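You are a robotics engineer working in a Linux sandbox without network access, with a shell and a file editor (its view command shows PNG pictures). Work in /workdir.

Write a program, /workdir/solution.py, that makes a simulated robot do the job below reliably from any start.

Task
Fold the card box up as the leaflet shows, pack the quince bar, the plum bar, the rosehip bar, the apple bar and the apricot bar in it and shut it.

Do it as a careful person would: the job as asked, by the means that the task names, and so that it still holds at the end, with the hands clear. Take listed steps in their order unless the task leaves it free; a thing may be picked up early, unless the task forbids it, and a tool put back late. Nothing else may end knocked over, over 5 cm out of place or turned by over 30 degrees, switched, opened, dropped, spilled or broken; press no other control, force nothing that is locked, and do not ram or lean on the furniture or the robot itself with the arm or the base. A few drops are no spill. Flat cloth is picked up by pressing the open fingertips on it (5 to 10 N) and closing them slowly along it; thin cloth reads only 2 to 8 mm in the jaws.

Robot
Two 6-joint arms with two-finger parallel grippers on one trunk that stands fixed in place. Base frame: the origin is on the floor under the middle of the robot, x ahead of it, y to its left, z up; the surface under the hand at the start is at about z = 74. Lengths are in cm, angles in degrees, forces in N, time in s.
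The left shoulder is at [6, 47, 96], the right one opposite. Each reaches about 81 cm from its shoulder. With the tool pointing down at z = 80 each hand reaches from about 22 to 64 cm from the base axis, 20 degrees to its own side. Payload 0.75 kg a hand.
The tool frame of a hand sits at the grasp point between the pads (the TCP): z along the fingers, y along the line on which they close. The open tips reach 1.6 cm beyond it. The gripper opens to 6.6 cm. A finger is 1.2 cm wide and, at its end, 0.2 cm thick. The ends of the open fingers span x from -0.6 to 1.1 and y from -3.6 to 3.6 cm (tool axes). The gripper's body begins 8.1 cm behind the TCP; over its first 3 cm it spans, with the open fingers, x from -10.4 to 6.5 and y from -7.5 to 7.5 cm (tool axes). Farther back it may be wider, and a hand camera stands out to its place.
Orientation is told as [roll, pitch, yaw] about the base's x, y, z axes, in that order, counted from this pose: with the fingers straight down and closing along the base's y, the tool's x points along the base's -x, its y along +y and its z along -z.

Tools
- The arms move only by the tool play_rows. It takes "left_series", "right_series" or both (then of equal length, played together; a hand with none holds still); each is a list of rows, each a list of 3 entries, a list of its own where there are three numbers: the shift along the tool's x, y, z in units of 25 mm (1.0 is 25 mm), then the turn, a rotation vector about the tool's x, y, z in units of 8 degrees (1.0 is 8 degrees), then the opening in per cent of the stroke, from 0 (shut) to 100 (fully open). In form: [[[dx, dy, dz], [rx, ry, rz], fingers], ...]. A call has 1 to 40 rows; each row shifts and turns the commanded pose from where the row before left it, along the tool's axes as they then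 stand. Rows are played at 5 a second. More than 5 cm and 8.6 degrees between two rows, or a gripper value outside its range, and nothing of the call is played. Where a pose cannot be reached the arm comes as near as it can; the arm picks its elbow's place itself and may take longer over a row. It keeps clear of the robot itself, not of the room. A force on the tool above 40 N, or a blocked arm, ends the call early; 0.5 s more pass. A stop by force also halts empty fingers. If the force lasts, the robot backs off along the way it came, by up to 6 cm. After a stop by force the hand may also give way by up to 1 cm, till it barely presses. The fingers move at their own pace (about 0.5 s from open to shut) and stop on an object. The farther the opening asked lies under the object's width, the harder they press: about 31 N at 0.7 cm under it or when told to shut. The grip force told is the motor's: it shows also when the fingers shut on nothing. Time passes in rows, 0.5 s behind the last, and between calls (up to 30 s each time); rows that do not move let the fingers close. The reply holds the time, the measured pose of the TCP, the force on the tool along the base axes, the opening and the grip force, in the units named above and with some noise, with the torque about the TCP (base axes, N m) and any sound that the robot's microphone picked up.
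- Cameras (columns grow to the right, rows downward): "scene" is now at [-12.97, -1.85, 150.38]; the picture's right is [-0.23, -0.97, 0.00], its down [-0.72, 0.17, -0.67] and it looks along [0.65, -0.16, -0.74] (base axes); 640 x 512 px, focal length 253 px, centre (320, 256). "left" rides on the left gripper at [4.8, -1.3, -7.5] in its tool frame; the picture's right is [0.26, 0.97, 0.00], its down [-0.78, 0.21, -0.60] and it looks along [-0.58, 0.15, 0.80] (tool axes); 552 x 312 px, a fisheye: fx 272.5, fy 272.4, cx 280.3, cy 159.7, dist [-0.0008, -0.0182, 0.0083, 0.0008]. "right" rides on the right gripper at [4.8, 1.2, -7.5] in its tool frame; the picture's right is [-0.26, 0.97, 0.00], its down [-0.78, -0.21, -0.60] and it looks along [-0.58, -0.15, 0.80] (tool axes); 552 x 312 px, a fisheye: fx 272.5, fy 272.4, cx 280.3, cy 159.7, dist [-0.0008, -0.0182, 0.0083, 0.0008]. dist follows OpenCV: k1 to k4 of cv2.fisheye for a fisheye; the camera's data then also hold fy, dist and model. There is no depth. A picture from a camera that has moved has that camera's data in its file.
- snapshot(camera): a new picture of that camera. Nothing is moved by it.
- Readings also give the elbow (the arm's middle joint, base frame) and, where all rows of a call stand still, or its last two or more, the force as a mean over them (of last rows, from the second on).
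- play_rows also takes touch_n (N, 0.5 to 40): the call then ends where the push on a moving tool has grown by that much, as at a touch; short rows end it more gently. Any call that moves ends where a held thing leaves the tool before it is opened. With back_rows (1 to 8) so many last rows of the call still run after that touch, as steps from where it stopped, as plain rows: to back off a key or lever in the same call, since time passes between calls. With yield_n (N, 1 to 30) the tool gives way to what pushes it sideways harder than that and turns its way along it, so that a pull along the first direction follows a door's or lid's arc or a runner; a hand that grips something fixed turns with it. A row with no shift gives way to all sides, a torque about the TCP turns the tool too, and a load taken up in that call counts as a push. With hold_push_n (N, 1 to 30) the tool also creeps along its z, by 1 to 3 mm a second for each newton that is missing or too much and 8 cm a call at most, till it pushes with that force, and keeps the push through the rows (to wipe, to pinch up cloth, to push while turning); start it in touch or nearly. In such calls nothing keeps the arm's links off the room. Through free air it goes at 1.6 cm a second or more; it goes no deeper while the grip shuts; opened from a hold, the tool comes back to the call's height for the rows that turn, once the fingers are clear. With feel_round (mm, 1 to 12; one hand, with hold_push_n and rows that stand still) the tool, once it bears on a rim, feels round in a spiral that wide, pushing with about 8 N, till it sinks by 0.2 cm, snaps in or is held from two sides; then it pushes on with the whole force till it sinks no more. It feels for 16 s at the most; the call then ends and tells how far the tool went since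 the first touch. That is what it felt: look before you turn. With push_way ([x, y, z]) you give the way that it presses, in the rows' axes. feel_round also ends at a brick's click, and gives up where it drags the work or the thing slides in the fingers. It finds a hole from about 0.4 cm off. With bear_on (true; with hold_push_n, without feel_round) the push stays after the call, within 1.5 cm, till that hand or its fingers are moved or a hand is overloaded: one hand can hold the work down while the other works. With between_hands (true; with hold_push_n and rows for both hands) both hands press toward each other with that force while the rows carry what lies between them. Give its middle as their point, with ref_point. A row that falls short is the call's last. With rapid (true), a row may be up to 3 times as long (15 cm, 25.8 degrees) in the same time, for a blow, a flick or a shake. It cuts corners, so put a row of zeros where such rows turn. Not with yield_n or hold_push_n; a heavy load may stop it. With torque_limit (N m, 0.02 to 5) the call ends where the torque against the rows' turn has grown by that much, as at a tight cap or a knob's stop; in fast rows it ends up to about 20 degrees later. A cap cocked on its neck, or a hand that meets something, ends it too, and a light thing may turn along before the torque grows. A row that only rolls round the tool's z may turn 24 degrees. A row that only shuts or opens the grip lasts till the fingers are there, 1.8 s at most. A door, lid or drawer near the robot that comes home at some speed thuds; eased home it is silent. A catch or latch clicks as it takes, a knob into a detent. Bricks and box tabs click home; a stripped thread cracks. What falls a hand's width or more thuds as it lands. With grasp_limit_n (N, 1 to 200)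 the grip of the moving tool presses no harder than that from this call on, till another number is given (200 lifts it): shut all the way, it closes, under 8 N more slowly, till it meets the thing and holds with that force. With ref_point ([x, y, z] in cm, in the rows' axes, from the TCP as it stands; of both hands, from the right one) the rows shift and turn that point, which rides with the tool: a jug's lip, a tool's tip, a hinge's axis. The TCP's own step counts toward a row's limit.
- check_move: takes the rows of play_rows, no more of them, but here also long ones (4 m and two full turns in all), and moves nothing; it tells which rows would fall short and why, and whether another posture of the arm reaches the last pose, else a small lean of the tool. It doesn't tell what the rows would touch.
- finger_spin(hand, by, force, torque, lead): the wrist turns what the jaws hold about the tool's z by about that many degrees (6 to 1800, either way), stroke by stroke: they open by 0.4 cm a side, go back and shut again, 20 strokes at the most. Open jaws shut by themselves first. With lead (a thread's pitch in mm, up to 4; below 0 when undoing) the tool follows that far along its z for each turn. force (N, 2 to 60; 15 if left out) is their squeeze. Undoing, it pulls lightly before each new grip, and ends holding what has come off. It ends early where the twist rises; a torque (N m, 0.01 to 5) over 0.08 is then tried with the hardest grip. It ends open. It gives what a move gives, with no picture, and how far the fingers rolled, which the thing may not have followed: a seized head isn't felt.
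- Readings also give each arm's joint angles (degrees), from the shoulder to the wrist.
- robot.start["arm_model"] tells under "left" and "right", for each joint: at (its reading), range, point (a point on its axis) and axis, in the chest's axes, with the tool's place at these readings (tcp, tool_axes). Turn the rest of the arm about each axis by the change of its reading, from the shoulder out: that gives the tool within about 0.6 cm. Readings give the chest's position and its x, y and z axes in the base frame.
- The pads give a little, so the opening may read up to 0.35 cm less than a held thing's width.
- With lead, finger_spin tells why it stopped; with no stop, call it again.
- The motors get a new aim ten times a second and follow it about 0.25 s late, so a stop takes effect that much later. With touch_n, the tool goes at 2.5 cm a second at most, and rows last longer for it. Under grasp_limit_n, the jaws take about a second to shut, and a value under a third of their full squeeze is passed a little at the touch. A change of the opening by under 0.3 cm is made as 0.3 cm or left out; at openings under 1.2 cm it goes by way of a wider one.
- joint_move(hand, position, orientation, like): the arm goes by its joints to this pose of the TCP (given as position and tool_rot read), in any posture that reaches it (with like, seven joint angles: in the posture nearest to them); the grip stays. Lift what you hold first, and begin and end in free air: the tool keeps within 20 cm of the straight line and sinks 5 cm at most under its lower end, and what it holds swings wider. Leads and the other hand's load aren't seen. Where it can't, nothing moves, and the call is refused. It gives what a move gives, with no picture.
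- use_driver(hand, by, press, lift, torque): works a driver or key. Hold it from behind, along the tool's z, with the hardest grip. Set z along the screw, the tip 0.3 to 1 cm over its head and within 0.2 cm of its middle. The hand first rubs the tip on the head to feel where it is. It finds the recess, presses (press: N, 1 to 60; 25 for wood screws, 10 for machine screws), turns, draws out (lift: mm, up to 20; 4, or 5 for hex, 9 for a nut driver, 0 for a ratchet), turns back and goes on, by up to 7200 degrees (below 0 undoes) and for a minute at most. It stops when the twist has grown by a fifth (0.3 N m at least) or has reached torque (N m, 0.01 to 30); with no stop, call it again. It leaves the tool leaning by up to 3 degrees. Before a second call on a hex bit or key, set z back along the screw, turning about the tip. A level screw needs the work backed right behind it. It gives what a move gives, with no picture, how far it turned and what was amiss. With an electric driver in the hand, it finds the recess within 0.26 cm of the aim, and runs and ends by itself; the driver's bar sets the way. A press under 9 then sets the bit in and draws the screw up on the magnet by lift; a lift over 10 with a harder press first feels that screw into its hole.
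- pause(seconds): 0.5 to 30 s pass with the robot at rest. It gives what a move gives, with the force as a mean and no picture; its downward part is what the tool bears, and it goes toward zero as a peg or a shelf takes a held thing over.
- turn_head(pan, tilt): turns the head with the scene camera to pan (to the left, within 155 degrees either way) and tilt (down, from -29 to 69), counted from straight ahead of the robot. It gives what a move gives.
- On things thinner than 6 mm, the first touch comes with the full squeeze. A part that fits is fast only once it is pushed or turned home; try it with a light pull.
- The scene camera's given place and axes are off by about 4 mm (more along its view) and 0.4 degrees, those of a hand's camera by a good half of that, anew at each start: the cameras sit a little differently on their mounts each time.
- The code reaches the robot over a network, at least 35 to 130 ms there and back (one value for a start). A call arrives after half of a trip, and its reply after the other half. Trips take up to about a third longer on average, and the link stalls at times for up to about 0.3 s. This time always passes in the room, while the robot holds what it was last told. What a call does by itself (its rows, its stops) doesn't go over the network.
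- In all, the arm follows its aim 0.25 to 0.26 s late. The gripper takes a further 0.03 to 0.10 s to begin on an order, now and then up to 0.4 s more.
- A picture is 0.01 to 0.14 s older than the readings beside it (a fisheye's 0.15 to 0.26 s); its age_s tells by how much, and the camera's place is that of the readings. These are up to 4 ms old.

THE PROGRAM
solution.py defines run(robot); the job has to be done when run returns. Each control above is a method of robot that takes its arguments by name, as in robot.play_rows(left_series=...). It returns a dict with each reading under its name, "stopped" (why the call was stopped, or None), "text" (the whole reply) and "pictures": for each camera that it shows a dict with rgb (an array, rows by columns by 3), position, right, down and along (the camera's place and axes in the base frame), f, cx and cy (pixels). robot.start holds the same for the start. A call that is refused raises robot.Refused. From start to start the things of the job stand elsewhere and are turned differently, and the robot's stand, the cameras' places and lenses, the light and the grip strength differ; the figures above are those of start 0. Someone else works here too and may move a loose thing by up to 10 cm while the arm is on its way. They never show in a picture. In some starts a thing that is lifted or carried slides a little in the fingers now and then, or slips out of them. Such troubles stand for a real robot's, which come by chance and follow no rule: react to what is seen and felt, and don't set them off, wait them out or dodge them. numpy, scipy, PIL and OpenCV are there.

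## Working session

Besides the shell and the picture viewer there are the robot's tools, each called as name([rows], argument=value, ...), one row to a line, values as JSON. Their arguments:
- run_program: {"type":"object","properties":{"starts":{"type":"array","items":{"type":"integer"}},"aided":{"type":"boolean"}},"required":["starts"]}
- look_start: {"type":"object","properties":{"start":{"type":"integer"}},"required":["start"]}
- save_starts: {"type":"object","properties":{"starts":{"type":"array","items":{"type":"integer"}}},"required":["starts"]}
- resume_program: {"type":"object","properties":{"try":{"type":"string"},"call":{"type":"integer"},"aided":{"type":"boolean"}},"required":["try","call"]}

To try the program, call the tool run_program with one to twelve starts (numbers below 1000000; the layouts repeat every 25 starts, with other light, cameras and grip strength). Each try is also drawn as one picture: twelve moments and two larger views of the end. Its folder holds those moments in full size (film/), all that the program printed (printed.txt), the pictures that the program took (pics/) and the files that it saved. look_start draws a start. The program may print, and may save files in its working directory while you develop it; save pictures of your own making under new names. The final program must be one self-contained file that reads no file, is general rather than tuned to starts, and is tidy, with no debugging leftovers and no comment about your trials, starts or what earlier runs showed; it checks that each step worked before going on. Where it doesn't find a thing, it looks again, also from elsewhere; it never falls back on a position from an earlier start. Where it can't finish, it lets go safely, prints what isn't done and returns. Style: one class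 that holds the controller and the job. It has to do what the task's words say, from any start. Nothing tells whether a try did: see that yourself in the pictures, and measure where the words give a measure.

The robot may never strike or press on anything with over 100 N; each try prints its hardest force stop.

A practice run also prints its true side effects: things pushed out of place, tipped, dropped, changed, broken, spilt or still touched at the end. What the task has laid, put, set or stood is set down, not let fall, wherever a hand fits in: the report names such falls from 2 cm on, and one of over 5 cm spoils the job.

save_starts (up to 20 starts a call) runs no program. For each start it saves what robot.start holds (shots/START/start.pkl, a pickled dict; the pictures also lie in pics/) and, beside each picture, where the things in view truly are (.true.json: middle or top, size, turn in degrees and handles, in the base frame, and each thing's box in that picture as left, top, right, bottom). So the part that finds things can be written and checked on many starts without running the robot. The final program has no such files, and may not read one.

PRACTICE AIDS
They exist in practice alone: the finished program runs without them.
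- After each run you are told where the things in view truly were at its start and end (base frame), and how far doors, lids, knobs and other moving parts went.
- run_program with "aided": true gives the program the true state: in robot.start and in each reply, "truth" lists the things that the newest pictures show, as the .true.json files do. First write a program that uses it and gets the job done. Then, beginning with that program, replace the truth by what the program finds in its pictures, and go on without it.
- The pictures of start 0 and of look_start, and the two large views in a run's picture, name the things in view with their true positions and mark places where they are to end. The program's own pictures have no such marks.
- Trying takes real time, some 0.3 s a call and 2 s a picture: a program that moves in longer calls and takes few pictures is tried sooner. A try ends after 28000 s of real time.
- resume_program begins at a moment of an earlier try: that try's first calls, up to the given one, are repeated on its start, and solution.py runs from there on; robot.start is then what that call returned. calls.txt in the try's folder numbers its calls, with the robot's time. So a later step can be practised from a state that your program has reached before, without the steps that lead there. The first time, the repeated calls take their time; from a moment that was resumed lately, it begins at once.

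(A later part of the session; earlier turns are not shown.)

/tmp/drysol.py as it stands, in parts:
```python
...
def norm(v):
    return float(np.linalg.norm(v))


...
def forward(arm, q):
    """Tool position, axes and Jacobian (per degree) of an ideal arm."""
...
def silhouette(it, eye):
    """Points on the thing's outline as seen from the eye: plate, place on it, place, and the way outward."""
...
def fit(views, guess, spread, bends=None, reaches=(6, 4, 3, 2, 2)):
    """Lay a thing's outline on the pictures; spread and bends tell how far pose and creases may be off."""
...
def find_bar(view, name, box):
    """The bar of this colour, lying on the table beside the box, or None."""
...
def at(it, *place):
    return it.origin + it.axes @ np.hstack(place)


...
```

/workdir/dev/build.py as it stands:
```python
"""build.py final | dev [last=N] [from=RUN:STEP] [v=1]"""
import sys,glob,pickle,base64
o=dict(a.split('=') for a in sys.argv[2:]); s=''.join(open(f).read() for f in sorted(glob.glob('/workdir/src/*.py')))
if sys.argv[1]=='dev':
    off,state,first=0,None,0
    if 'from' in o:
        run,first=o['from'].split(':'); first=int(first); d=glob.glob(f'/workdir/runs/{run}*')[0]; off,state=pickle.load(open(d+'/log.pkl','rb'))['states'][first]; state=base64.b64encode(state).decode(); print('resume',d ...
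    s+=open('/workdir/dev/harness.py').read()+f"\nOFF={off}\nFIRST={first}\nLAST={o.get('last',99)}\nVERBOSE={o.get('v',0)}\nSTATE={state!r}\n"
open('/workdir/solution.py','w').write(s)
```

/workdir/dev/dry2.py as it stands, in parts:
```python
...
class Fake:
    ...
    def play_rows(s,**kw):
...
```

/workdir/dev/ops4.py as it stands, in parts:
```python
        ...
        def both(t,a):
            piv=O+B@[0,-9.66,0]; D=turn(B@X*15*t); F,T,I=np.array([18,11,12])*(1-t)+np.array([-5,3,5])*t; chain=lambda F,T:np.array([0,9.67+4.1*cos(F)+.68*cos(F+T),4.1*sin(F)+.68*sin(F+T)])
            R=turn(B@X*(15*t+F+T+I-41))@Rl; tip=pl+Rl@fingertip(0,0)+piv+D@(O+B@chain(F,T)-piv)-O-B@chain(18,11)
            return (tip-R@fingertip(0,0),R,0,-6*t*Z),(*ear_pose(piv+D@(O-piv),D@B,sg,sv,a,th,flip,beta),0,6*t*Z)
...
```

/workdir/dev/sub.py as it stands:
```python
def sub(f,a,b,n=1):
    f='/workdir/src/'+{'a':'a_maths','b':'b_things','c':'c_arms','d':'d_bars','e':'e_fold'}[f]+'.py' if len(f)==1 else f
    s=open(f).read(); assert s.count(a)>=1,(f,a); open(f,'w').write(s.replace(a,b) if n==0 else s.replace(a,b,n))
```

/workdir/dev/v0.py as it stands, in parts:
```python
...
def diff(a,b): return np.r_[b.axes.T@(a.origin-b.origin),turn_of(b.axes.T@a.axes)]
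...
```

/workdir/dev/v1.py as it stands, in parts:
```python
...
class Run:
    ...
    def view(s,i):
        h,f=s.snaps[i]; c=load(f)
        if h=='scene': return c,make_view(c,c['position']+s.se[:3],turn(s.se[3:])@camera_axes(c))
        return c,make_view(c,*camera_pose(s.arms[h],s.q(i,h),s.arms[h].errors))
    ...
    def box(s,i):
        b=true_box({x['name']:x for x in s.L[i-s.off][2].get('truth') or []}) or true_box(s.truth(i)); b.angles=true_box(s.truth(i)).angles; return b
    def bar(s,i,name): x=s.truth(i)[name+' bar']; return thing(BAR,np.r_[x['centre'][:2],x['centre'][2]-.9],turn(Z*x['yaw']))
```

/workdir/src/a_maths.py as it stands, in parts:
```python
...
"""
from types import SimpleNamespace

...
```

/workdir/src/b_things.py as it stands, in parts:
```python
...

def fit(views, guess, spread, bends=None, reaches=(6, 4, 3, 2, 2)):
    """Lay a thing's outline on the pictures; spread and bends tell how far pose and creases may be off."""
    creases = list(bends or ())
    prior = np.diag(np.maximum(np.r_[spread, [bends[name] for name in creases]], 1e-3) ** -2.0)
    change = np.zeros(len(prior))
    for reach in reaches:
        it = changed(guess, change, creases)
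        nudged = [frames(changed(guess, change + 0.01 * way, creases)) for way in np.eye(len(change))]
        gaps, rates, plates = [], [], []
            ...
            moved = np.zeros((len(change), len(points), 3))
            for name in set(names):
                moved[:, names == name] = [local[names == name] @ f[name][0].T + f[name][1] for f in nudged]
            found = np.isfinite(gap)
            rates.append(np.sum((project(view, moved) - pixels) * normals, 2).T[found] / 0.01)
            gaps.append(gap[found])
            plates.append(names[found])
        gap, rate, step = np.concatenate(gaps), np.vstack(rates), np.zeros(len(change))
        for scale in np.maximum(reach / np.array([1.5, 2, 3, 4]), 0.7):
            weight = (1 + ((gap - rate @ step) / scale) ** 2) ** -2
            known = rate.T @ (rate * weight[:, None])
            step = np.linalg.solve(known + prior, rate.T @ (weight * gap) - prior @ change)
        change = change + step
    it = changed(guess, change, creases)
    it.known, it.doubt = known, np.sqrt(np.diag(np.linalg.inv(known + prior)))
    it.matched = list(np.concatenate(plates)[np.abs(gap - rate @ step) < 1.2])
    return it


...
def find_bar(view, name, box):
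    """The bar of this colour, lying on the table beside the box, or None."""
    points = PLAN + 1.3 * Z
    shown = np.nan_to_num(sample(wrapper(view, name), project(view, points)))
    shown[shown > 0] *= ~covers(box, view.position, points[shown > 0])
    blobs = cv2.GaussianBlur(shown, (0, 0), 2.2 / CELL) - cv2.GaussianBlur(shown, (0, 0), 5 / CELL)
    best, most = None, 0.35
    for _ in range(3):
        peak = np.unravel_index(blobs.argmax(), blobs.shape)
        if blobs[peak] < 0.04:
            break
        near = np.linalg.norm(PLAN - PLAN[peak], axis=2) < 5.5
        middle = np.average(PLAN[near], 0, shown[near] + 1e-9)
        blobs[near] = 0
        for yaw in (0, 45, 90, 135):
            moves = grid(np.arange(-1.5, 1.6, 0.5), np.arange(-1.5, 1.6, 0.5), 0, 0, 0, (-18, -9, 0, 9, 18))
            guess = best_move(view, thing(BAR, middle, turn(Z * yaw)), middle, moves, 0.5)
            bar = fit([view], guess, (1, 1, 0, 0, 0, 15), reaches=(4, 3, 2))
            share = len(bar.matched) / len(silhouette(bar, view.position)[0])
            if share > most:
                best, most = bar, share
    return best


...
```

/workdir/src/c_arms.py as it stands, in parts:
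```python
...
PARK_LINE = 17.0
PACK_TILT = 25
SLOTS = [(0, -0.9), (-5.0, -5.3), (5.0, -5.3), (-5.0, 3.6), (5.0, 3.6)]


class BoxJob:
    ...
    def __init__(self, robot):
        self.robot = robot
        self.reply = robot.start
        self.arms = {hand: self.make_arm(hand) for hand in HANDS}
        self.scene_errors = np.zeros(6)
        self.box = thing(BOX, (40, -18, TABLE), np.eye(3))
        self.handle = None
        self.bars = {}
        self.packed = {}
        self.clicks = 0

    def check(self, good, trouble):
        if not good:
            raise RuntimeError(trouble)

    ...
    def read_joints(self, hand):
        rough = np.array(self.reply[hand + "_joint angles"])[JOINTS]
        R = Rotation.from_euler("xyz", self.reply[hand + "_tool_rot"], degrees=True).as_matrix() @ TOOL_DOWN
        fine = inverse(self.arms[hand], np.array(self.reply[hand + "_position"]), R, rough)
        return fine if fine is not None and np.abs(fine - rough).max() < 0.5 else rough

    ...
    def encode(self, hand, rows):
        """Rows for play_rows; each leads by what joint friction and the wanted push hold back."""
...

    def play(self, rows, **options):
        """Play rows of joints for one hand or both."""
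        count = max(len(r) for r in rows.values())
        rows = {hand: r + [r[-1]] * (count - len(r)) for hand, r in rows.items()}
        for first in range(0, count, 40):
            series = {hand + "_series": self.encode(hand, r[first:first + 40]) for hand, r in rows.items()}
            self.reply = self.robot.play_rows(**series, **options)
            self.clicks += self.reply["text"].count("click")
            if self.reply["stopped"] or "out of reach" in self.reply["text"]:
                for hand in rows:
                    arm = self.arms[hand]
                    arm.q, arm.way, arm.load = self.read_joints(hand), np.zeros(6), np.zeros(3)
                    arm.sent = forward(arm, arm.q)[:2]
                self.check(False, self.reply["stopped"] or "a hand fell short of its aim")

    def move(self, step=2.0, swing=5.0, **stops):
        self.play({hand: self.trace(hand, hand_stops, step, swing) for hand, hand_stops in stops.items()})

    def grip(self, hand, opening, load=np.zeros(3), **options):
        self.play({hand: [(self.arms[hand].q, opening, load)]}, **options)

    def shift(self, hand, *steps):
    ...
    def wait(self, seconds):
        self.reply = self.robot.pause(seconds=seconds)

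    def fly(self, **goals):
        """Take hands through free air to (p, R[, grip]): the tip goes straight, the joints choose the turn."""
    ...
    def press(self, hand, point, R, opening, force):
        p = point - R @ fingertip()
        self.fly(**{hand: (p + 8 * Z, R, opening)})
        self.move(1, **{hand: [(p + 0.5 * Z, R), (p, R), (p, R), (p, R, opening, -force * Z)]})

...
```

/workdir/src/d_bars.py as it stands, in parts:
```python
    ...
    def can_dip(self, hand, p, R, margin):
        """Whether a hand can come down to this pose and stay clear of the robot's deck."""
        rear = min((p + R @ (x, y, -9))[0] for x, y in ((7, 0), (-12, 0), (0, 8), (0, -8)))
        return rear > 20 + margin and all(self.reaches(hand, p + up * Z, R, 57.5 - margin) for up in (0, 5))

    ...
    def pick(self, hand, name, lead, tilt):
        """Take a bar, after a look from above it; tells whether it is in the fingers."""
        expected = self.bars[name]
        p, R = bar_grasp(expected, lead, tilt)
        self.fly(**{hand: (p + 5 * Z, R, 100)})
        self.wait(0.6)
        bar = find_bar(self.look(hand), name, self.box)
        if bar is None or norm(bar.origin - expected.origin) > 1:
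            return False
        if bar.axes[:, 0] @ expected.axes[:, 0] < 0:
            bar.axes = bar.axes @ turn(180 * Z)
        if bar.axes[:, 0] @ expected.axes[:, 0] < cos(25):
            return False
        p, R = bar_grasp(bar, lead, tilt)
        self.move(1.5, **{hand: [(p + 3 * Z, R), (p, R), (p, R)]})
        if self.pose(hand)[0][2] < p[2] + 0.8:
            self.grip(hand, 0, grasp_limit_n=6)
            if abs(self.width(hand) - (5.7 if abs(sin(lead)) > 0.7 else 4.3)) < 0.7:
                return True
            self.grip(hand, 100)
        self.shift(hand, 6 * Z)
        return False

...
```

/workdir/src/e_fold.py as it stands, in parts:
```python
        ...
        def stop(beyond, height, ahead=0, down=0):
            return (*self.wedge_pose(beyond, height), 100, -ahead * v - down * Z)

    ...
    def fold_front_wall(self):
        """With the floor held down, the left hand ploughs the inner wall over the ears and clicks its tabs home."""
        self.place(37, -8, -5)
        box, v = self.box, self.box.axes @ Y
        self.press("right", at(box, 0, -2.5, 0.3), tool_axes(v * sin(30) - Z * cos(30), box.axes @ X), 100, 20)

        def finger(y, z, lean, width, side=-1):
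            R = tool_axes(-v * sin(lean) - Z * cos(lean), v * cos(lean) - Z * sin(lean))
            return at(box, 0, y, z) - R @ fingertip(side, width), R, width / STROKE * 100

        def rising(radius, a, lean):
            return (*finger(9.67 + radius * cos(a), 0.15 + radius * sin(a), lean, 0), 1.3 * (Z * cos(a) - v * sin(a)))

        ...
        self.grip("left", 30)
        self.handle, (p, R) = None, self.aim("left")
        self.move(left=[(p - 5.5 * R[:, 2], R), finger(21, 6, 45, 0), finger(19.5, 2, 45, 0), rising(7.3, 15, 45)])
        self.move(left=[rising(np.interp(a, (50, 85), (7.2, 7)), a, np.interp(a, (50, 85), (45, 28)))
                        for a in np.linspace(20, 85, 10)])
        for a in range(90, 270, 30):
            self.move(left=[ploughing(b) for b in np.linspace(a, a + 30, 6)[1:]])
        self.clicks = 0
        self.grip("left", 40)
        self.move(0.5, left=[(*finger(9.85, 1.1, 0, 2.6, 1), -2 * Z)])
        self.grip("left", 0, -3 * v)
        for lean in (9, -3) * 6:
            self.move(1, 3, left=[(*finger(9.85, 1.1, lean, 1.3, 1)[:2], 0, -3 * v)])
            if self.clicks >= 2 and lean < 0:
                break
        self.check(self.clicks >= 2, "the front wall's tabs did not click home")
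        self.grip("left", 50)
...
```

View /tmp/a.png

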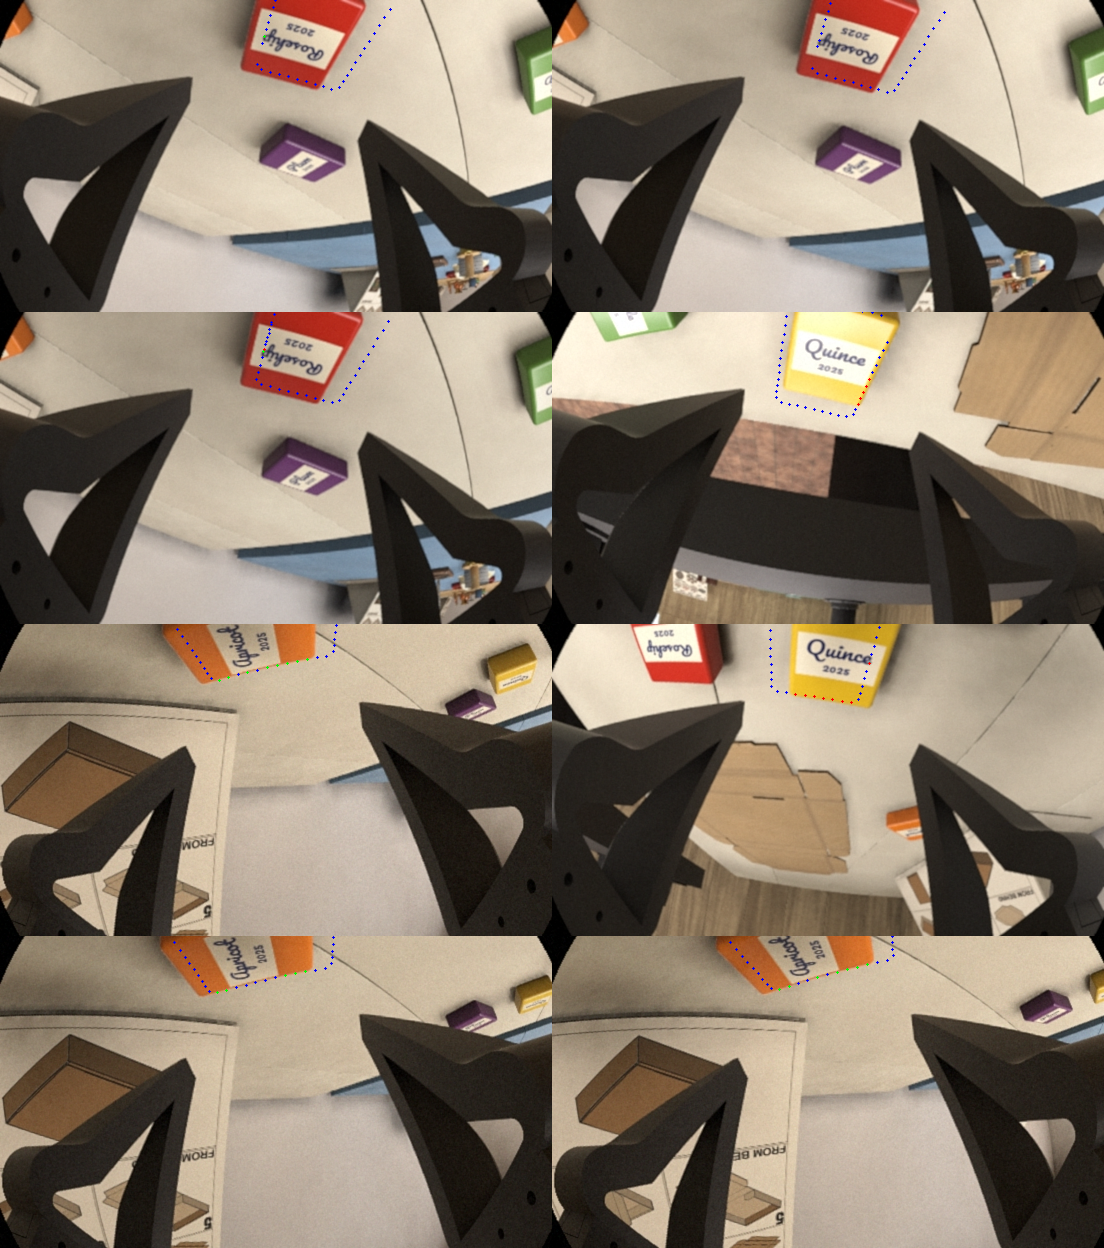

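```bash
cd /workdir; python3 - <<'E'
exec(open('dev/sub.py').read())
sub('b','''def fit(views, guess, spread, bends=None, reaches=(6, 4, 3, 2, 2)):''','''def fit(views, guess, spread, bends=None, reaches=(6, 4, 3, 2, 2), slack=1.2):''')
sub('b','''np.array([1.5, 2, 3, 4]), 0.7)''','''np.array([1.5, 2, 3, 4]), 0.6 * slack)''')
sub('b','''np.abs(gap - rate @ step) < 1.2])''','''np.abs(gap - rate @ step) < slack])''')
sub('b','''        blobs[near] = 0
''','''        blobs[near] = 0
        zoom = view.focal[0] / norm(middle - view.position)
        reaches = np.round(np.maximum(zoom * np.array([0.8, 0.5, 0.3, 0.2]), (4, 3, 2, 2)))
''')
sub('b','''(1, 1, 0, 0, 0, 15), reaches=(4, 3, 2))''','''(1, 1, 0, 0, 0, 15), None, reaches, max(1.2, 0.1 * zoom))''')
sub('d','''        self.fly(**{hand: (p + 5 * Z, R, 100)})
        self.wait(0.6)
''','''        self.fly(**{hand: (p + R @ HOVER, R, 100)})
        self.wait(0.6)
''')
sub('d','''        return rear > 20 + margin and all(self.reaches(hand, p + up * Z, R, 57.5 - margin) for up in (0, 5))''','''        return rear > 20 + margin and all(self.reaches(hand, p + by, R, 57.5 - margin) for by in (0, 5 * Z, R @ HOVER))''')
sub('d','''norm(bar.origin - expected.origin) > 1:''','''norm(bar.origin - expected.origin) > 1.5:''')
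sub('c','''PACK_TILT = 25
''','''PACK_TILT = 25
HOVER = np.array([1.0, 0, -6.5])  # where, in its own axes, a hand stands back from a bar to look at it
''')
E
python3 - <<'E'
exec(open('/workdir/dev/v1.py').read())
r=Run('059'); T=[]
for i,nm in ((53,'rosehip'),(58,'rosehip'),(63,'rosehip'),(75,'quince'),(87,'apricot'),(92,'quince'),(104,'apricot'),(134,'apricot')):
    c,v=r.view(i); tb=r.bar(i,nm); b=find_bar(v,nm,r.box(i)); print(i,nm,tb.origin,None if b is None else (diff(b,tb),len(b.matched),len(silhouette(b,v.position)[0])))
E
python3 dev/build.py dev v=1
```

```text
53 rosehip [45.9 14.6 74. ] (array([  0.95,   0.36,  -0.  ,  -0.  ,   0.  , 179.86]), 21, 42)
58 rosehip [45.9 14.6 74. ] (array([  0.96,   0.38,  -0.  ,  -0.  ,   0.  , 179.91]), 21, 42)
63 rosehip [45.9 14.6 74. ] (array([  0.95,   0.4 ,  -0.  ,  -0.  ,   0.  , 179.83]), 21, 42)
75 quince [30.2 12.1 74. ] (array([   0.2 ,    1.05,   -0.  ,    0.  ,    0.  , -179.25]), 29, 42)
87 apricot [59.1 -1.7 74. ] (array([  0.04,   0.57,  -0.  ,   0.  ,  -0.  , 179.74]), 16, 42)
92 quince [47.4 17.5 74. ] (array([ 0.9 , -0.14, -0.  , -0.  , -0.  ,  0.28]), 23, 42)
104 apricot [59.1 -1.7 74. ] (array([  0.04,   0.57,  -0.  ,   0.  ,  -0.  , 179.47]), 17, 42)
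134 apricot [59.1 -1.7 74. ] (array([  0.03,   0.59,  -0.  ,   0.  ,  -0.  , 179.59]), 17, 42)
```

run_program(starts=[13], aided=true)

```text
start 13: the program ran to its end; ended at 532 s after 254 calls; force stops 0; side effects: lt box is still touched; lt box front is still touched; lt box inner is still touched; picture: runs/060_start13/film.png
truly, at the start (base frame, cm): card box middle [39.9, -11.9, 74.1], turned -167.0 degrees; quince bar middle [30.2, 12.1, 74.9], turned -94.0 degrees; card box inside top [40.0, -12.0, 74.3], turned -167.0 degrees; plum bar middle [52.4, 24.4, 74.9], turned -158.0 degrees; rosehip bar middle [45.9, 14.6, 74.9], turned -54.0 degrees; apple bar middle [32.7, 23.3, 74.9], turned -172.0 degrees; apricot bar middle [59.1, -1.7, 74.9], turned -130.0 degrees; card box right front ear middle [26.3, -2.9, 74.1], turned to 0.0 degrees (shut 90.0, open 0.0); card box front wall middle [37.2, -0.5, 74.1], turned to -0.0 degrees (shut 90.0, open 0.0); card box wall top middle [36.7, 1.9, 74.1], turned to 0.0 degrees (shut 90.0, open 0.0); card box right side middle [29.0, -14.5, 74.1], turned to 0.0 degrees (shut 90.0, open 0.0); card box inner wall middle [36.1, 4.1, 74.1], turned to 0.0 degrees (shut 90.0, open 0.0); card box left front ear middle [48.1, 2.3, 74.1], turned to 0.0 degrees (shut 90.0, open 0.0); card box right back ear middle [31.7, -25.8, 74.1], turned to 0.0 degrees (shut 90.0, open 0.0); card box left side middle [50.8, -9.3, 74.1], turned to 0.0 degrees (shut 90.0, open 0.0); card box back wall middle [42.6, -23.3, 74.1], turned to -0.0 degrees (shut 90.0, open 0.0)
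truly, at the end (base frame, cm): card box middle [36.2, -7.6, 74.1], turned 176.0 degrees; quince bar middle [43.5, 25.6, 74.9], turned 0.0 degrees; card box inside top [36.2, -7.7, 74.3], turned 176.0 degrees; plum bar middle [52.4, 24.4, 74.9], turned -158.0 degrees; rosehip bar middle [38.9, 17.8, 74.9], turned -180.0 degrees; apple bar middle [32.9, 22.8, 74.9], turned -167.0 degrees; apricot bar middle [47.2, 17.8, 74.9], turned 0.0 degrees; card box inner wall middle [36.7, 0.5, 76.5], turned to 53.5 degrees (shut 90.0, open 0.0); card box front wall middle [36.8, 2.1, 76.2], turned to 88.2 degrees (shut 90.0, open 0.0); card box wall top middle [36.8, 1.8, 78.2], turned to 96.5 degrees (shut 90.0, open 0.0); card box left front ear middle [43.4, 1.3, 76.2], turned to 89.6 degrees (shut 90.0, open 0.0); card box right front ear middle [30.2, 2.2, 76.2], turned to 89.6 degrees (shut 90.0, open 0.0); card box back wall middle [35.4, -19.3, 74.1], turned to 0.0 degrees (shut 90.0, open 0.0); card box left back ear middle [42.4, -17.4, 76.2], turned to 88.1 degrees (shut 90.0, open 0.0); card box right back ear middle [28.8, -16.5, 76.2], turned to 88.2 degrees (shut 90.0, open 0.0); card box left side middle [45.3, -8.2, 76.2], turned to 90.0 degrees (shut 90.0, open 0.0)
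truly, parts that move: card box right front ear turns from 90 (shut) to 0 (open) degrees: 0 at the start, -27.8 to 152.8 on the way, 89.6 at the end; card box front wall turns from 90 (shut) to 0 (open) degrees: -0 at the start, -13.6 to 91.1 on the way, 88.2 at the end; card box wall top turns from 90 (shut) to 0 (open) degrees: 0 at the start, 0 to 97.8 on the way, 96.5 at the end; card box right side turns from 90 (shut) to 0 (open) degrees: 0 at the start, 0 to 147.9 on the way, 86.2 at the end; card box inner wall turns from 90 (shut) to 0 (open) degrees: 0 at the start, 0 to 60.3 on the way, 53.5 at the end; card box left front ear turns from 90 (shut) to 0 (open) degrees: 0 at the start, -19.6 to 151.8 on the way, 89.6 at the end; card box right back ear turns from 90 (shut) to 0 (open) degrees: 0 at the start, -27.8 to 152.2 on the way, 88.2 at the end; card box left side turns from 90 (shut) to 0 (open) degrees: 0 at the start, 0 to 143.6 on the way, 90 at the end
0 look at the blank 49 
1 clear the work area 124 
2 fold the near side 160 R=80 RF=-15 RB=-12 F=20 T=10 I=10
3 fold the far side 182 R=80 L=74 RF=-13 LF=-12 RB=-12 LB=-4 F=16 T=12 I=13
4 fold the far front ear 196 R=80 L=85 RF=-13 LF=88 RB=-12 LB=-4 F=14 T=13 I=14
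5 fold the far back ear 209 R=80 L=85 RF=-13 LF=88 RB=-12 LB=88 F=14 T=13 I=13
6 fold the near front ear 223 R=88 L=85 RF=88 LF=88 RB=-12 LB=88 F=15 T=13 I=13
7 fold the near back ear 236 R=86 L=85 RF=88 LF=88 RB=88 LB=88 F=13 T=13 I=14
254 check:1306<fold_front_wall:1076 CHECK stopped in row 3 (left hand): the held thing left the tool; the commanded pose is now the measured one
Stopped, as stopped in row 3 (left hand): the held thing left the tool; the commanded pose is now the measured one. Not done: lock the front wall, fold the near wing, fold the flap, crease the flap, fold the far wing, raise the lid, pack the bars, shut the box
end 254 R=86 L=90 RF=90 LF=90 RB=88 LB=88 F=88 T=96 I=54 worst sight [0.16 0.14 0.37] 497s
```

```bash
cd /workdir; sed -n '/== 2/,$p' runs/060_start13/all.txt | grep -v "snap" | sed -e 's/<<lambda>:[0-9]*//; s/box \[/[/; s/  */ /g' | cut -c1-200 | awk '/== 2/,/== 5/; /== 8/,0'; cat dev/h1.py | head -60; grep -n "def lock" -A28 dev/ops*.py | cut -c1-220
```

```text
== 2 fold the near side
 seen off [-0.01 -0.01 0.01]
126 press:614<take_inner_wall:870 r e[-0. 0.2 0.2] F[-8 -8 1] w0.0/12 [ 39.9 -11.9 0. ] [ 0 0 13] 
127 press:615<take_inner_wall:870 r e[-0.3 0.1 0.2] F[ 3 2 18] w0.0/12 [ 40. -11.9 0. ] [ 0 0 13] 
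128 take_inner_wall:871<place:913 l e[-0.2 -0.2 0.2] F[-6 6 4] w6.6/0 [ 40. -11.9 0. ] [ 0 0 13] 
129 sighted:893<take_inner_wall:872 [ 40. -11.9 0. ] [ 0 0 13] 
131 take_inner_wall:878<place:913 l e[ 0.1 -0.3 0.3] F[-5 6 6] w6.6/0 [ 40. -11.9 0. ] [ 0 0 13] 
132 take_inner_wall:879<place:913 l e[-0. -0.1 -0.1] F[-6 15 6] w6.6/0 [ 40. -11.9 0. ] [ 0 0 13] 
133 take_inner_wall:880<place:913 l e[-0.8 -0.9 0. ] F[-6 9 4] w6.6/0 [ 40. -11.9 0. ] [ 0 0 13] F=6 T=3 I=2
134 take_inner_wall:882<place:913 l e[-0.4 -0.7 0.2] F[-8 12 4] w6.6/0 [ 40. -11.9 0. ] [ 0 0 13] F=23 T=7 I=5
135 take_inner_wall:883<place:913 l e[-0.2 -0.2 -0.1] F[ 0 -1 3] w3.5/0 [ 40. -11.9 0. ] [ 0 0 13] F=12 T=2 I=2
136 take_inner_wall:884<place:913 l e[-0.2 -0.1 -0.1] F[-2 -1 5] w0.2/33 [ 40. -11.9 0. ] [ 0 0 13] F=13 T=12 I=14
137 take_inner_wall:885<place:913 r e[-0.2 0.1 0.1] F[-1 -1 -6] w0.0/11 [ 39.9 -12. 0. ] [ 0 0 13] F=13 T=13 I=14
138 rest:604<take_inner_wall:886 r e[-0.3 0.1 -0. ] F[ 3 2 -2] w6.6/0 [ 39.9 -12. 0. ] [ 0 0 13] F=13 T=13 I=14
139 place:916<fold_side:952 l e[ 0.2 -0.3 0.2] F[-9 9 6] w0.2/33 [ 39.3 -16.9 0.1] [ 0 0 -3] F=18 T=11 I=12
 seen off [ 0. -0.02 -0.02]
141 pinch_upright:929<fold_side:974 l e[-0. -0.4 0. ] F[-11 6 5] w0.2/33 [ 39.9 -17.1 5.5] [ 1 25 -4] F=11 T=3 I=4
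 tipped: expected off [ 0.56 0.17 0.6 -0.3 1.2 0.74] seen off [-0.12 0.05 0.04 0.05 -0.18 -0.01] 288
143 pinch_upright:934<fold_side:974 r e[-0.1 0.1 0.1] F[-2 -8 -1] w5.1/0 [ 40. -17.1 5.6] [ 1 25 -4] F=11 T=3 I=3
144 pinch_upright:935<fold_side:974 r e[0. 0.2 0.2] F[-5 -7 2] w5.1/0 [ 40. -17.1 5.6] [ 1 25 -4] F=11 T=3 I=3
145 pinch_upright:936<fold_side:974 r e[0.1 0.3 0.2] F[-5 -7 2] w3.6/0 [ 40. -17.1 5.6] [ 1 25 -4] F=11 T=3 I=3
146 pinch_upright:937<fold_side:974 r e[0.3 0.4 0.4] F[-2 -4 2] w0.2/33 [ 40.2 -17. 5.1] [ 1 24 -3] R=32 L=6 F=14
147 pinch_upright:940<fold_side:974 l e[ 0.3 -0. -0.1] F[-1 4 -4] w0.2/33 r e[0.2 0.3 0.6] F[-9 -9 10] w0.2/33 [ 39.7 -16.8 0. ] [ 0 0 -2] R=88 RF=-13 F=13 T=13 I=14
148 fold_side:975 r e[0.2 0.3 0.6] F[-2 -2 2] w1.7/1 [ 40.1 -16.9 0.1] [ 0 0 -1] R=68 RF=-8 F=15 T=13 I=13
149 fold_side:976 r e[-0.1 0.1 0. ] F[-1 0 -8] w1.7/1 [ 40.2 -16.9 0.2] [-1 0 -1] R=63 RF=-7 F=16 T=12 I=13
150 fold_side:977 r e[0.1 0.2 0.3] F[0 0 0] w0.2/34 [ 39.6 -17.1 0.1] [ 0 0 -2] R=88 RF=-15 F=16 T=12 I=12
151 fold_side:979 r e[0.3 0.2 0.3] F[-12 -8 6] w0.2/33 [ 39.5 -17.1 0. ] [ 0 0 -3] R=134 RF=-20 F=17 T=12 I=12
152 fold_side:980 r e[0.2 0.3 0.3] F[-6 -4 5] w1.5/2 [ 39.6 -17.1 0.1] [ 0 0 -3] R=124 RF=-20 F=17 T=12 I=12
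153 fold_side:981 r e[0.1 0.2 0.5] F[-17 -7 18] w1.7/7 [ 39.6 -17.1 0. ] [ 0 0 -2] R=140 RF=-21 RB=-5 F=18 T=12 I=11
154 fold_side:982 r e[0.2 0.2 0.4] F[-9 -2 18] w1.7/8 [ 39.6 -17.1 0. ] [ 0 0 -2] R=143 RF=-21 RB=-11 F=18 T=12 I=11
155 fold_side:983 [ 39.7 -17.1 0. ] [ 0 0 -2] R=148 RF=-28 RB=-28 F=20 T=10 I=10
156 fold_side:984 r e[0.1 0. 0.2] F[ 7 7 -5] w1.5/0 [ 39.7 -17.1 0.1] [ 0 0 -3] R=80 RF=-15 RB=-12 F=20 T=10 I=10
157 fold_side:985 r e[ 0. -0. 0.2] F[ 2 2 -1] w2.7/0 [ 39.6 -17.1 0.1] [ 0 0 -3] R=80 RF=-15 RB=-12 F=20 T=10 I=10
158 fold_side:986 r e[0.1 0.1 0.3] F[ 0 -1 -7] w2.7/0 [ 39.6 -17.1 0.1] [ 0 0 -3] R=80 RF=-15 RB=-12 F=20 T=10 I=10
159 rest:604<folded:992 r e[-0.2 0. 0.1] F[ 0 0 -6] w6.6/0 [ 39.6 -17.2 0.1] [ 1 0 -3] R=80 RF=-15 RB=-12 F=20 T=10 I=10
 seen off [ 0.13 -0.09 -0.07]
== 3 fold the far side
161 place:916<fold_side:952 l e[ 0.3 -0.3 0.2] F[-8 9 6] w0.2/33 [ 35.1 -18.4 0. ] [ 0 0 -15] R=80 RF=-15 RB=-12 F=18 T=11 I=12
 seen off [ 0.1 0.04 -0.03]
163 pinch_upright:929<fold_side:974 l e[-0.1 -0.2 -0.4] F[ 9 -7 -8] w0.2/33 [ 33.6 -17.9 4. ] [ -3 -25 -15] R=80 RF=-9 RB=-12 F=9 T=4 I=5
 tipped: expected off [ 0.88 0. 0.75 -0.05 -0.65 1.15] seen off [-0.03 -0.01 0.38 0.09 1.08 0.55] 212
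165 pinch_upright:934<fold_side:974 r e[-0. 0.2 -0.1] F[-16 -6 -2] w5.0/0 [ 33.6 -18. 4. ] [ -3 -25 -15] R=80 RF=-9 RB=-12 F=9 T=4 I=4
166 pinch_upright:935<fold_side:974 r e[-0.1 0.2 -0.2] F[14 5 -4] w5.0/0 [ 33.6 -18. 4. ] [ -3 -25 -15] R=80 RF=-9 RB=-12 F=9 T=4 I=4
167 pinch_upright:936<fold_side:974 r e[ 0.2 -0.2 -0.1] F[15 4 0] w1.6/2 [ 33.2 -18. 4.1] [ -4 -26 -16] R=80 L=4 RF=-8 RB=-12 F=9 T=4 I=5
168 pinch_upright:937<fold_side:974 r e[ 0. -0. 0.2] F[12 2 1] w0.2/33 [ 33.4 -17.9 3.8] [ -3 -24 -16] R=80 L=32 RF=-11 RB=-12 F=12 T=3 I=3
169 pinch_upright:940<fold_side:974 l e[ 0.2 -0.2 0.1] F[-10 11 5] w0.2/33 r e[-0.1 0.2 0.5] F[ 3 0 14] w0.2/33 [ 34.9 -18.2 0. ] [ 0 0 -15] R=80 L=86 RF=-13 LF=-14 RB=-12 F=16 T=12 I=13
170 fold_side:975 r e[-0. 0. 0.5] F[0 0 0] w1.7/1 [ 34.2 -18.4 0.1] [ 0 0 -16] R=80 L=62 RF=-13 LF=-7 RB=-12 F=16 T=12 I=13
171 fold_side:976 r e[ 0. -0.1 -0.2] F[ 1 -1 -8] w1.7/0 [ 33.9 -18.5 0.2] [ -1 0 -16] R=80 L=59 RF=-13 LF=-5 RB=-12 F=16 T=12 I=13
172 fold_side:977 r e[-0.2 0.5 0.1] F[ 1 1 -5] w0.2/33 [ 34.6 -18.5 0.1] [ 0 0 -15] R=80 L=86 RF=-13 LF=-14 RB=-12 F=16 T=12 I=13
173 fold_side:979 r e[-0.3 0.6 0.2] F[1 4 5] w0.2/33 [ 34.7 -18.6 0. ] [ 0 0 -14] R=80 L=134 RF=-14 LF=-20 RB=-12 F=16 T=12 I=12
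174 fold_side:980 r e[0.1 0.4 0.4] F[2 3 5] w1.5/2 [ 34.5 -18.6 0. ] [ 0 0 -15] R=80 L=116 RF=-14 LF=-19 RB=-12 F=16 T=12 I=12
175 fold_side:981 r e[-0. 0.3 0.4] F[ 5 -2 11] w1.6/5 [ 34.5 -18.6 0. ] [ 0 0 -15] R=80 L=137 RF=-14 LF=-19 RB=-12 LB=-2 F=16 T=12 I=12
176 fold_side:982 r e[-0.1 0.3 0.3] F[ 5 1 10] w1.7/6 [ 34.5 -18.6 0. ] [ 0 0 -15] R=80 L=139 RF=-14 LF=-19 RB=-12 LB=-5 F=16 T=12 I=12
177 fold_side:983 [ 34.4 -18.6 0. ] [ 0 0 -15] R=80 L=144 RF=-14 LF=-19 RB=-12 LB=-17 F=16 T=12 I=12
178 fold_side:984 r e[-0.2 0.4 0.1] F[-12 -4 2] w1.4/0 [ 34.4 -18.6 0.1] [ 0 0 -15] R=80 L=74 RF=-13 LF=-12 RB=-12 LB=-4 F=16 T=12 I=13
179 fold_side:985 r e[-0. 0.3 0.1] F[-8 -3 4] w2.7/0 [ 34.4 -18.6 0. ] [ 0 0 -15] R=80 L=74 RF=-13 LF=-12 RB=-12 LB=-4 F=16 T=12 I=13
180 fold_side:986 r e[-0.1 0.2 -0. ] F[-2 -1 -7] w2.7/0 [ 34.4 -18.6 0. ] [ 0 0 -15] R=80 L=74 RF=-13 LF=-12 RB=-12 LB=-4 F=16 T=12 I=13
181 rest:604<folded:992 r e[-0.3 0.1 -0. ] F[8 2 0] w6.5/0 [ 34.4 -18.6 0.1] [ 0 0 -15] R=80 L=74 RF=-13 LF=-12 RB=-12 LB=-4 F=16 T=12 I=13
 seen off [0.11 0.01 0.09]
== 4 fold the far front ear
183 place:916<fold_ear:1000 l e[-0.1 -0.4 0.1] F[-9 9 7] w0.2/34 [ 34.2 -21.1 0. ] [ 0 0 -10] R=80 L=74 RF=-14 LF=-12 RB=-12 LB=-4 F=16 T=12 I=12
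 seen off [ 0.11 -0.01 0.1 ]
185 fold_ear:1019 r e[-0.1 0.1 0.1] F[-14 -13 0] w3.7/0 [ 34.3 -21.2 0.1] [ 0 0 -10] R=80 L=74 RF=-14 LF=-12 RB=-12 LB=-4 F=16 T=12 I=12
186 fold_ear:1020 r e[-0.1 0.1 -0. ] F[2 2 4] w3.7/0 [ 34.3 -21.2 0.1] [ 0 0 -10] R=80 L=74 RF=-14 LF=-12 RB=-12 LB=-4 F=16 T=12 I=12
187 fold_ear:1021 r e[ 0.1 -0.1 -0.1] F[6 5 5] w0.2/33 [ 34.2 -21.3 0.1] [ -1 0 -10] R=80 L=85 RF=-14 LF=-14 RB=-12 LB=-4 F=16 T=13 I=12
188 fold_ear:1027 l e[-0.3 0.1 -1. ] F[ 2 -4 7] w0.2/33 r e[-0.4 0.6 -0.2] F[14 12 -8] w0.2/33 [ 33.7 -21.1 2.6] [ 11 -3 -11] R=80 L=84 RF=-13 LF=-11 RB=-12 LB=-4 F=-11 T=8 I=11 B=8
189 fold_ear:1027 l e[-0.3 0.1 -1. ] F[ 2 -3 7] w0.2/33 r e[-0.5 0.6 -0.2] F[14 12 -9] w0.2/33 [ 33.7 -21. 2.7] [ 11 -4 -11] R=80 L=84 RF=-13 LF=30 RB=-12 LB=-4 F=-11 T=8 I=11 B=7
190 fold_ear:1027 l e[ 0.2 -0.3 0.1] F[-8 9 4] w0.2/33 r e[0.1 0.1 0.2] F[-10 -8 3] w0.2/33 [ 34.6 -21.1 0.1] [ 1 0 -9] R=80 L=89 RF=-13 LF=151 RB=-12 LB=-4 F=12 T=14 I=14
191 fold_ear:1031 [ 34.7 -21.1 0.1] [ 1 0 -9] R=80 L=88 RF=-13 LF=152 RB=-12 LB=-4 F=12 T=14 I=14
192 fold_ear:1032 r e[0.1 0. 0.2] F[-11 -12 2] w0.2/33 [ 34.6 -21.1 0.1] [ 0 0 -9] R=80 L=87 RF=-13 LF=88 RB=-12 LB=-4 F=14 T=13 I=14
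193 fold_ear:1033 r e[0.1 0.2 0.2] F[-2 -4 2] w1.5/0 [ 34.6 -21.1 0.1] [ 0 0 -9] R=80 L=85 RF=-13 LF=88 RB=-12 LB=-4 F=14 T=13 I=14
194 fold_ear:1034 r e[ 0. 0. -0.1] F[ 0 -1 -6] w1.5/0 [ 34.6 -21.2 0.1] [ 0 0 -9] R=80 L=85 RF=-13 LF=88 RB=-12 LB=-4 F=14 T=13 I=14
195 rest:604<folded:992 r e[-0.2 0. -0.1] F[8 3 2] w6.6/0 [ 34.5 -21.2 0.1] [ 0 0 -9] R=80 L=85 RF=-13 LF=88 RB=-12 LB=-4 F=14 T=13 I=14
 seen off [ 0.13 -0.02 -0.22]
== 5 fold the far back ear
== 8 lock the front wall
237 place:916<fold_front_wall:1039 l e[ 0.2 -0.7 0.4] F[-3 1 4] w0.2/33 [36.2 -7.7 0.2] [ 1 0 -4] R=86 L=85 RF=88 LF=88 RB=88 LB=88 F=14 T=12 I=13
 seen off [ 0.16 -0.04 -0.37]
239 press:614<fold_front_wall:1041 r e[0.1 0.2 0.2] F[-7 -6 3] w6.6/0 [36.2 -7.7 0.2] [ 1 0 -4] R=86 L=85 RF=88 LF=88 RB=88 LB=88 F=14 T=13 I=13
240 press:615<fold_front_wall:1041 r e[0.2 0.4 0.3] F[-1 0 22] w6.6/0 [36.2 -7.7 0. ] [ 0 0 -4] R=86 L=85 RF=88 LF=88 RB=88 LB=88 F=18 T=11 I=11
241 fold_front_wall:1064 l e[ 0.2 -0.1 0.1] F[-8 12 3] w0.2/33 [36.2 -7.6 0. ] [ 0 0 -4] R=86 L=85 RF=88 LF=88 RB=88 LB=88 F=57 T=13 I=13
242 fold_front_wall:1065 [36.2 -7.6 0. ] [ 0 0 -4] R=86 L=85 RF=88 LF=88 RB=88 LB=88 F=58 T=13 I=13
243 fold_front_wall:1066 l e[ 0.1 -0.5 0.1] F[ 11 -11 -6] w0.2/33 [36.2 -7.6 0. ] [ 0 0 -4] R=86 L=85 RF=88 LF=88 RB=88 LB=88 F=40 T=11 I=13
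244 fold_front_wall:1067 l e[-0.2 -0.2 -0.2] F[ 7 -7 -5] w2.0/0 [36.2 -7.6 0. ] [ 0 0 -4] R=86 L=85 RF=88 LF=88 RB=88 LB=88 F=40 T=3 I=2
245 fold_front_wall:1069 l e[ 0.1 -0.5 0.3] F[-7 7 4] w0.0/24 [36.2 -7.6 0. ] [ 0 0 -4] R=86 L=85 RF=88 LF=88 RB=88 LB=88 F=31
246 fold_front_wall:1070 l e[-0.1 -0.3 -0. ] F[-8 12 2] w0.0/24 [36.2 -7.6 0. ] [ 0 0 -4] R=86 L=85 RF=89 LF=89 RB=88 LB=88 F=87 T=5 I=4
247 fold_front_wall:1073 l e[-0.1 -0.6 0.1] F[-8 14 4] w1.8/0 [36.2 -7.6 0. ] [ 0 0 -4] R=86 L=85 RF=98 LF=97 RB=88 LB=88 F=91 T=22 I=12
248 fold_front_wall:1073 l e[-0.1 -0.7 0.2] F[-7 12 5] w3.5/0 [36.2 -7.6 0. ] [ 0 0 -4] R=86 L=85 RF=100 LF=99 RB=88 LB=88 F=91 T=45 I=13
249 fold_front_wall:1073 l e[-0.1 -0.5 0. ] F[-8 10 6] w5.1/1 [36.2 -7.6 0. ] [ 0 0 -4] R=86 L=86 RF=90 LF=93 RB=88 LB=88 F=86 T=77 I=13
250 fold_front_wall:1073 l e[-0.1 -0.5 0.3] F[-8 13 9] w4.0/2 [36.2 -7.6 0. ] [ 0 0 -4] R=86 L=90 RF=89 LF=90 RB=88 LB=88 F=84 T=93 I=17
251 fold_front_wall:1073 l e[-0. -0.3 0.5] F[ 0 -2 12] w2.7/4 [36.2 -7.6 0. ] [ 0 0 -4] R=86 L=90 RF=90 LF=90 RB=88 LB=88 F=88 T=98 I=35
252 fold_front_wall:1073 l e[-0. -0.4 0.4] F[ 8 -10 2] w1.7/28 [36.2 -7.6 0. ] [ 0 0 -4] R=86 L=90 RF=90 LF=90 RB=88 LB=88 F=88 T=97 I=60
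253 fold_front_wall:1075 l e[-0. -0.6 0.4] F[ 6 -8 -1] w2.7/1 [36.2 -7.6 0. ] [ 0 0 -4] R=86 L=90 RF=89 LF=89 RB=88 LB=88 F=88 T=95 I=48
254 fold_front_wall:1076 l e[0.2 0. 0.2] F[-5 8 1] w2.7/1 [36.2 -7.6 0. ] [ 0 0 -4] R=86 L=90 RF=90 LF=90 RB=88 LB=88 F=88 T=96 I=54 stopped in row 3 (left hand): the held thing left the tool; the com
 CHECK stopped in row 3 (left hand): the held thing left the tool; the commanded pose is now the measured one
def lock(j):
    j.snap('scene'); h='left'; O,B=flat(j); v=B@Y
    def at(y,z,phi,w):
        R=tool_axes(-v*sin(phi)-Z*cos(phi),v*cos(phi)-Z*sin(phi)); return O+B@[0,y,z]-R@fingertip(1,w),R
    p,R=j.aim(h); j.go(h,p-8*Z)
    j.go(h,grip=40); j.move(.5,left=[(*at(9.85,1.1,0,2.6),40,-2*Z)]); j.st('low',h)
    j.go(h,grip=0,load=-3*v); j.st('shut',h)
    for k in range(3):
        j.move(1,3,left=[(*at(9.85,1.1,9,1.3),0,-3*v)]); j.st('up',h)
        j.move(1,3,left=[(*at(9.85,1.1,-3,1.3),0,-3*v)]); j.st('down',h)
        if j.A['I']+j.A['T']+j.A['F']>264: break
    j.go(h,grip=50); clear(j,h); j.snap('scene'); j.st('clear')
def main(j):
    j.robot.turn_head(pan=-15,tilt=52); j.snap('scene')
    hold(j,'right',j.W(1,0,.3)); wedge(j,u=1); clear(j,'right'); j.st('handle','left'); j.snap('scene')
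    place(j,(41,-17),-5); side(j,-1,flip=-1,beta=-8,th1=136); j.snap('scene')
    place(j,(36,-19),-15); side(j,1,flip=1,beta=-8,th1=136); j.snap('scene')
    place(j,(35,-21.5),-10); ear(j,1,1,87,1); j.snap('scene'); ear(j,1,-1,87,1)
    place(j,(42,-17),0); ear(j,-1,1,87,-1); j.snap('scene'); ear(j,-1,-1,87,-1); j.snap('scene')
    place(j,(37,-8),-5); hold3(j,-2.5,20); j.snap('scene')
    front(j); lock(j)
    j.go('right'); clear(j,'right',14); grab(j); place(j,(36,-4),10)
    twist(j,(-8.71,-23),(-1,0),(11.9,0),20,beta=-10,flip=-1,th1=118)
    twist(j,(0,-32.1),(0,-1),(0,9.82),10,0,1,th1=138)
    clamp(j,(0,-32.1),(0,-1),1)
    place(j,(40,-4),-18)
    twist(j,(8.71,-23),(1,0),(-10.3,0),20,beta=-10,flip=1,th1=120)
    place(j,(35,-1.5),-5); lid_up(j); j.snap('scene','right'); j.st('lid up')
    place(j,(35,-7),-10); tuck(j)
```

```bash
cd /workdir; python3 - <<'E'
exec(open('dev/sub.py').read())
s=open('src/c_arms.py').read()
a=s.index('    def play(self'); b=s.index('    def move(self')
s=s[:a]+'''    def play(self, rows, **options):
        """Play rows of joints for one hand or both. Card that slides off a finger is no reason to stop."""
        count, done = max(len(r) for r in rows.values()), 0
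        rows = {hand: r + [r[-1]] * (count - len(r)) for hand, r in rows.items()}
        while done < count:
            series = {hand + "_series": self.encode(hand, r[done:done + 40]) for hand, r in rows.items()}
            self.reply = self.robot.play_rows(**series, **options)
            self.clicks += self.reply["text"].count("click")
            trouble = self.reply["stopped"] or "out of reach" in self.reply["text"] and "a hand fell short of its aim"
            if trouble:
                for hand in rows:
                    arm = self.arms[hand]
                    arm.q, arm.way, arm.load = self.read_joints(hand), np.zeros(6), np.zeros(3)
                    arm.sent = forward(arm, arm.q)[:2]
                row = re.search(r"row (\\d+).*left the tool", trouble)
                self.check(row, trouble)
                done += max(1, int(row.group(1)) - 1)
            else:
                done += 40

'''+s[b:]
open('src/c_arms.py','w').write(s)
sub('a','from types import','import re\nfrom types import')
sub('e','''        self.clicks = 0
        self.grip("left", 40)''','''        self.grip("left", 40)''')
sub('e','''        box, v = self.box, self.box.axes @ Y
        self.press("right", at(box, 0, -2.5''','''        box, v, self.clicks = self.box, self.box.axes @ Y, 0
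        self.press("right", at(box, 0, -2.5''')
E
python3 dev/build.py dev v=1 from=060:8
```

```text
resume 060_start13 236
```

resume_program(try="060_start13", call=236, aided=true)

```text
start 13: the program crashed; ended at 494 s after 0 calls; force stops 0; side effects: lt box inner is still touched; picture: runs/061_start13/film.png
truly, at the start (base frame, cm): card box middle [39.9, -11.9, 74.1], turned -167.0 degrees; quince bar middle [30.2, 12.1, 74.9], turned -94.0 degrees; card box inside top [40.0, -12.0, 74.3], turned -167.0 degrees; plum bar middle [52.4, 24.4, 74.9], turned -158.0 degrees; rosehip bar middle [45.9, 14.6, 74.9], turned -54.0 degrees; apple bar middle [32.7, 23.3, 74.9], turned -172.0 degrees; apricot bar middle [59.1, -1.7, 74.9], turned -130.0 degrees; card box right front ear middle [26.3, -2.9, 74.1], turned to 0.0 degrees (shut 90.0, open 0.0); card box front wall middle [37.2, -0.5, 74.1], turned to -0.0 degrees (shut 90.0, open 0.0); card box wall top middle [36.7, 1.9, 74.1], turned to 0.0 degrees (shut 90.0, open 0.0); card box right side middle [29.0, -14.5, 74.1], turned to 0.0 degrees (shut 90.0, open 0.0); card box inner wall middle [36.1, 4.1, 74.1], turned to 0.0 degrees (shut 90.0, open 0.0); card box left front ear middle [48.1, 2.3, 74.1], turned to 0.0 degrees (shut 90.0, open 0.0); card box right back ear middle [31.7, -25.8, 74.1], turned to 0.0 degrees (shut 90.0, open 0.0); card box left side middle [50.8, -9.3, 74.1], turned to 0.0 degrees (shut 90.0, open 0.0); card box back wall middle [42.6, -23.3, 74.1], turned to -0.0 degrees (shut 90.0, open 0.0)
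truly, at the end (base frame, cm): card box middle [40.5, -16.5, 74.2], turned 179.0 degrees; quince bar middle [43.5, 25.6, 74.9], turned 0.0 degrees; card box inside top [40.5, -16.7, 74.4], turned 179.0 degrees; plum bar middle [52.4, 24.4, 74.9], turned -158.0 degrees; rosehip bar middle [38.9, 17.8, 74.9], turned -180.0 degrees; apple bar middle [32.9, 22.8, 74.9], turned -167.0 degrees; apricot bar middle [47.2, 17.8, 74.9], turned 0.0 degrees; card box inner wall middle [40.8, -0.7, 76.9], turned to 13.7 degrees (shut 90.0, open 0.0); card box wall top middle [40.7, -2.6, 75.5], turned to 12.9 degrees (shut 90.0, open 0.0); card box front wall middle [40.7, -4.8, 74.8], turned to 13.3 degrees (shut 90.0, open 0.0); card box left front ear middle [47.4, -7.2, 76.6], turned to 87.6 degrees (shut 90.0, open 0.0); card box right front ear middle [33.9, -7.0, 76.5], turned to 88.5 degrees (shut 90.0, open 0.0); card box left side middle [49.8, -16.7, 76.3], turned to 85.0 degrees (shut 90.0, open 0.0); card box right side middle [31.2, -16.4, 76.3], turned to 86.2 degrees (shut 90.0, open 0.0); card box right lid wing middle [29.8, -39.5, 74.2], turned to 0.1 degrees (shut 90.0, open 0.0); card box lid middle [40.1, -39.4, 74.2], turned to -0.0 degrees (shut 90.0, open 0.0)
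truly, parts that move: card box right front ear turns from 90 (shut) to 0 (open) degrees: 0 at the start, -27.8 to 152.8 on the way, 88.5 at the end; card box front wall turns from 90 (shut) to 0 (open) degrees: -0 at the start, -13.6 to 23.1 on the way, 13.3 at the end; card box wall top turns from 90 (shut) to 0 (open) degrees: 0 at the start, 0 to 13.9 on the way, 12.9 at the end; card box right side turns from 90 (shut) to 0 (open) degrees: 0 at the start, 0 to 147.9 on the way, 86.2 at the end; card box inner wall turns from 90 (shut) to 0 (open) degrees: 0 at the start, 0 to 14.4 on the way, 13.7 at the end; card box left front ear turns from 90 (shut) to 0 (open) degrees: 0 at the start, -19.6 to 151.8 on the way, 87.6 at the end; card box right back ear turns from 90 (shut) to 0 (open) degrees: 0 at the start, -27.8 to 152.2 on the way, 88.2 at the end; card box left side turns from 90 (shut) to 0 (open) degrees: 0 at the start, 0 to 143.6 on the way, 85 at the end
Traceback (most recent call last):
  File "solution.py", line 1323, in run
    robot=Log(robot); j=(DryJob if 'DryJob' in globals() else Dev)(robot); t0=time.time()
                        ~~~~~~~~~~~~~~~~~~~~~~~~~~~~~~~~~~~~~~~~~~^^^^^^^
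  File "solution.py", line 1275, in __init__
    super().__init__(robot); robot.job=s; s.A={}; s.TB=None; s.gauge=None; s.states={}; s.out=open('all.txt','w'); s.seen=[]; s.bars_true={}; s.worst=np.zeros(3)
    ~~~~~~~~~~~~~~~~^^^^^^^
  File "solution.py", line 482, in __init__
    self.arms = {hand: self.make_arm(hand) for hand in HANDS}
                       ~~~~~~~~~~~~~^^^^^^
  File "solution.py", line 498, in make_arm
    model, chest, picture = start["arm_model"][hand], np.array(start["chest position"]), start["pictures"][hand]
                                                                                         ~~~~~~~~~~~~~~~~~^^^^^^
KeyError: 'left'
```

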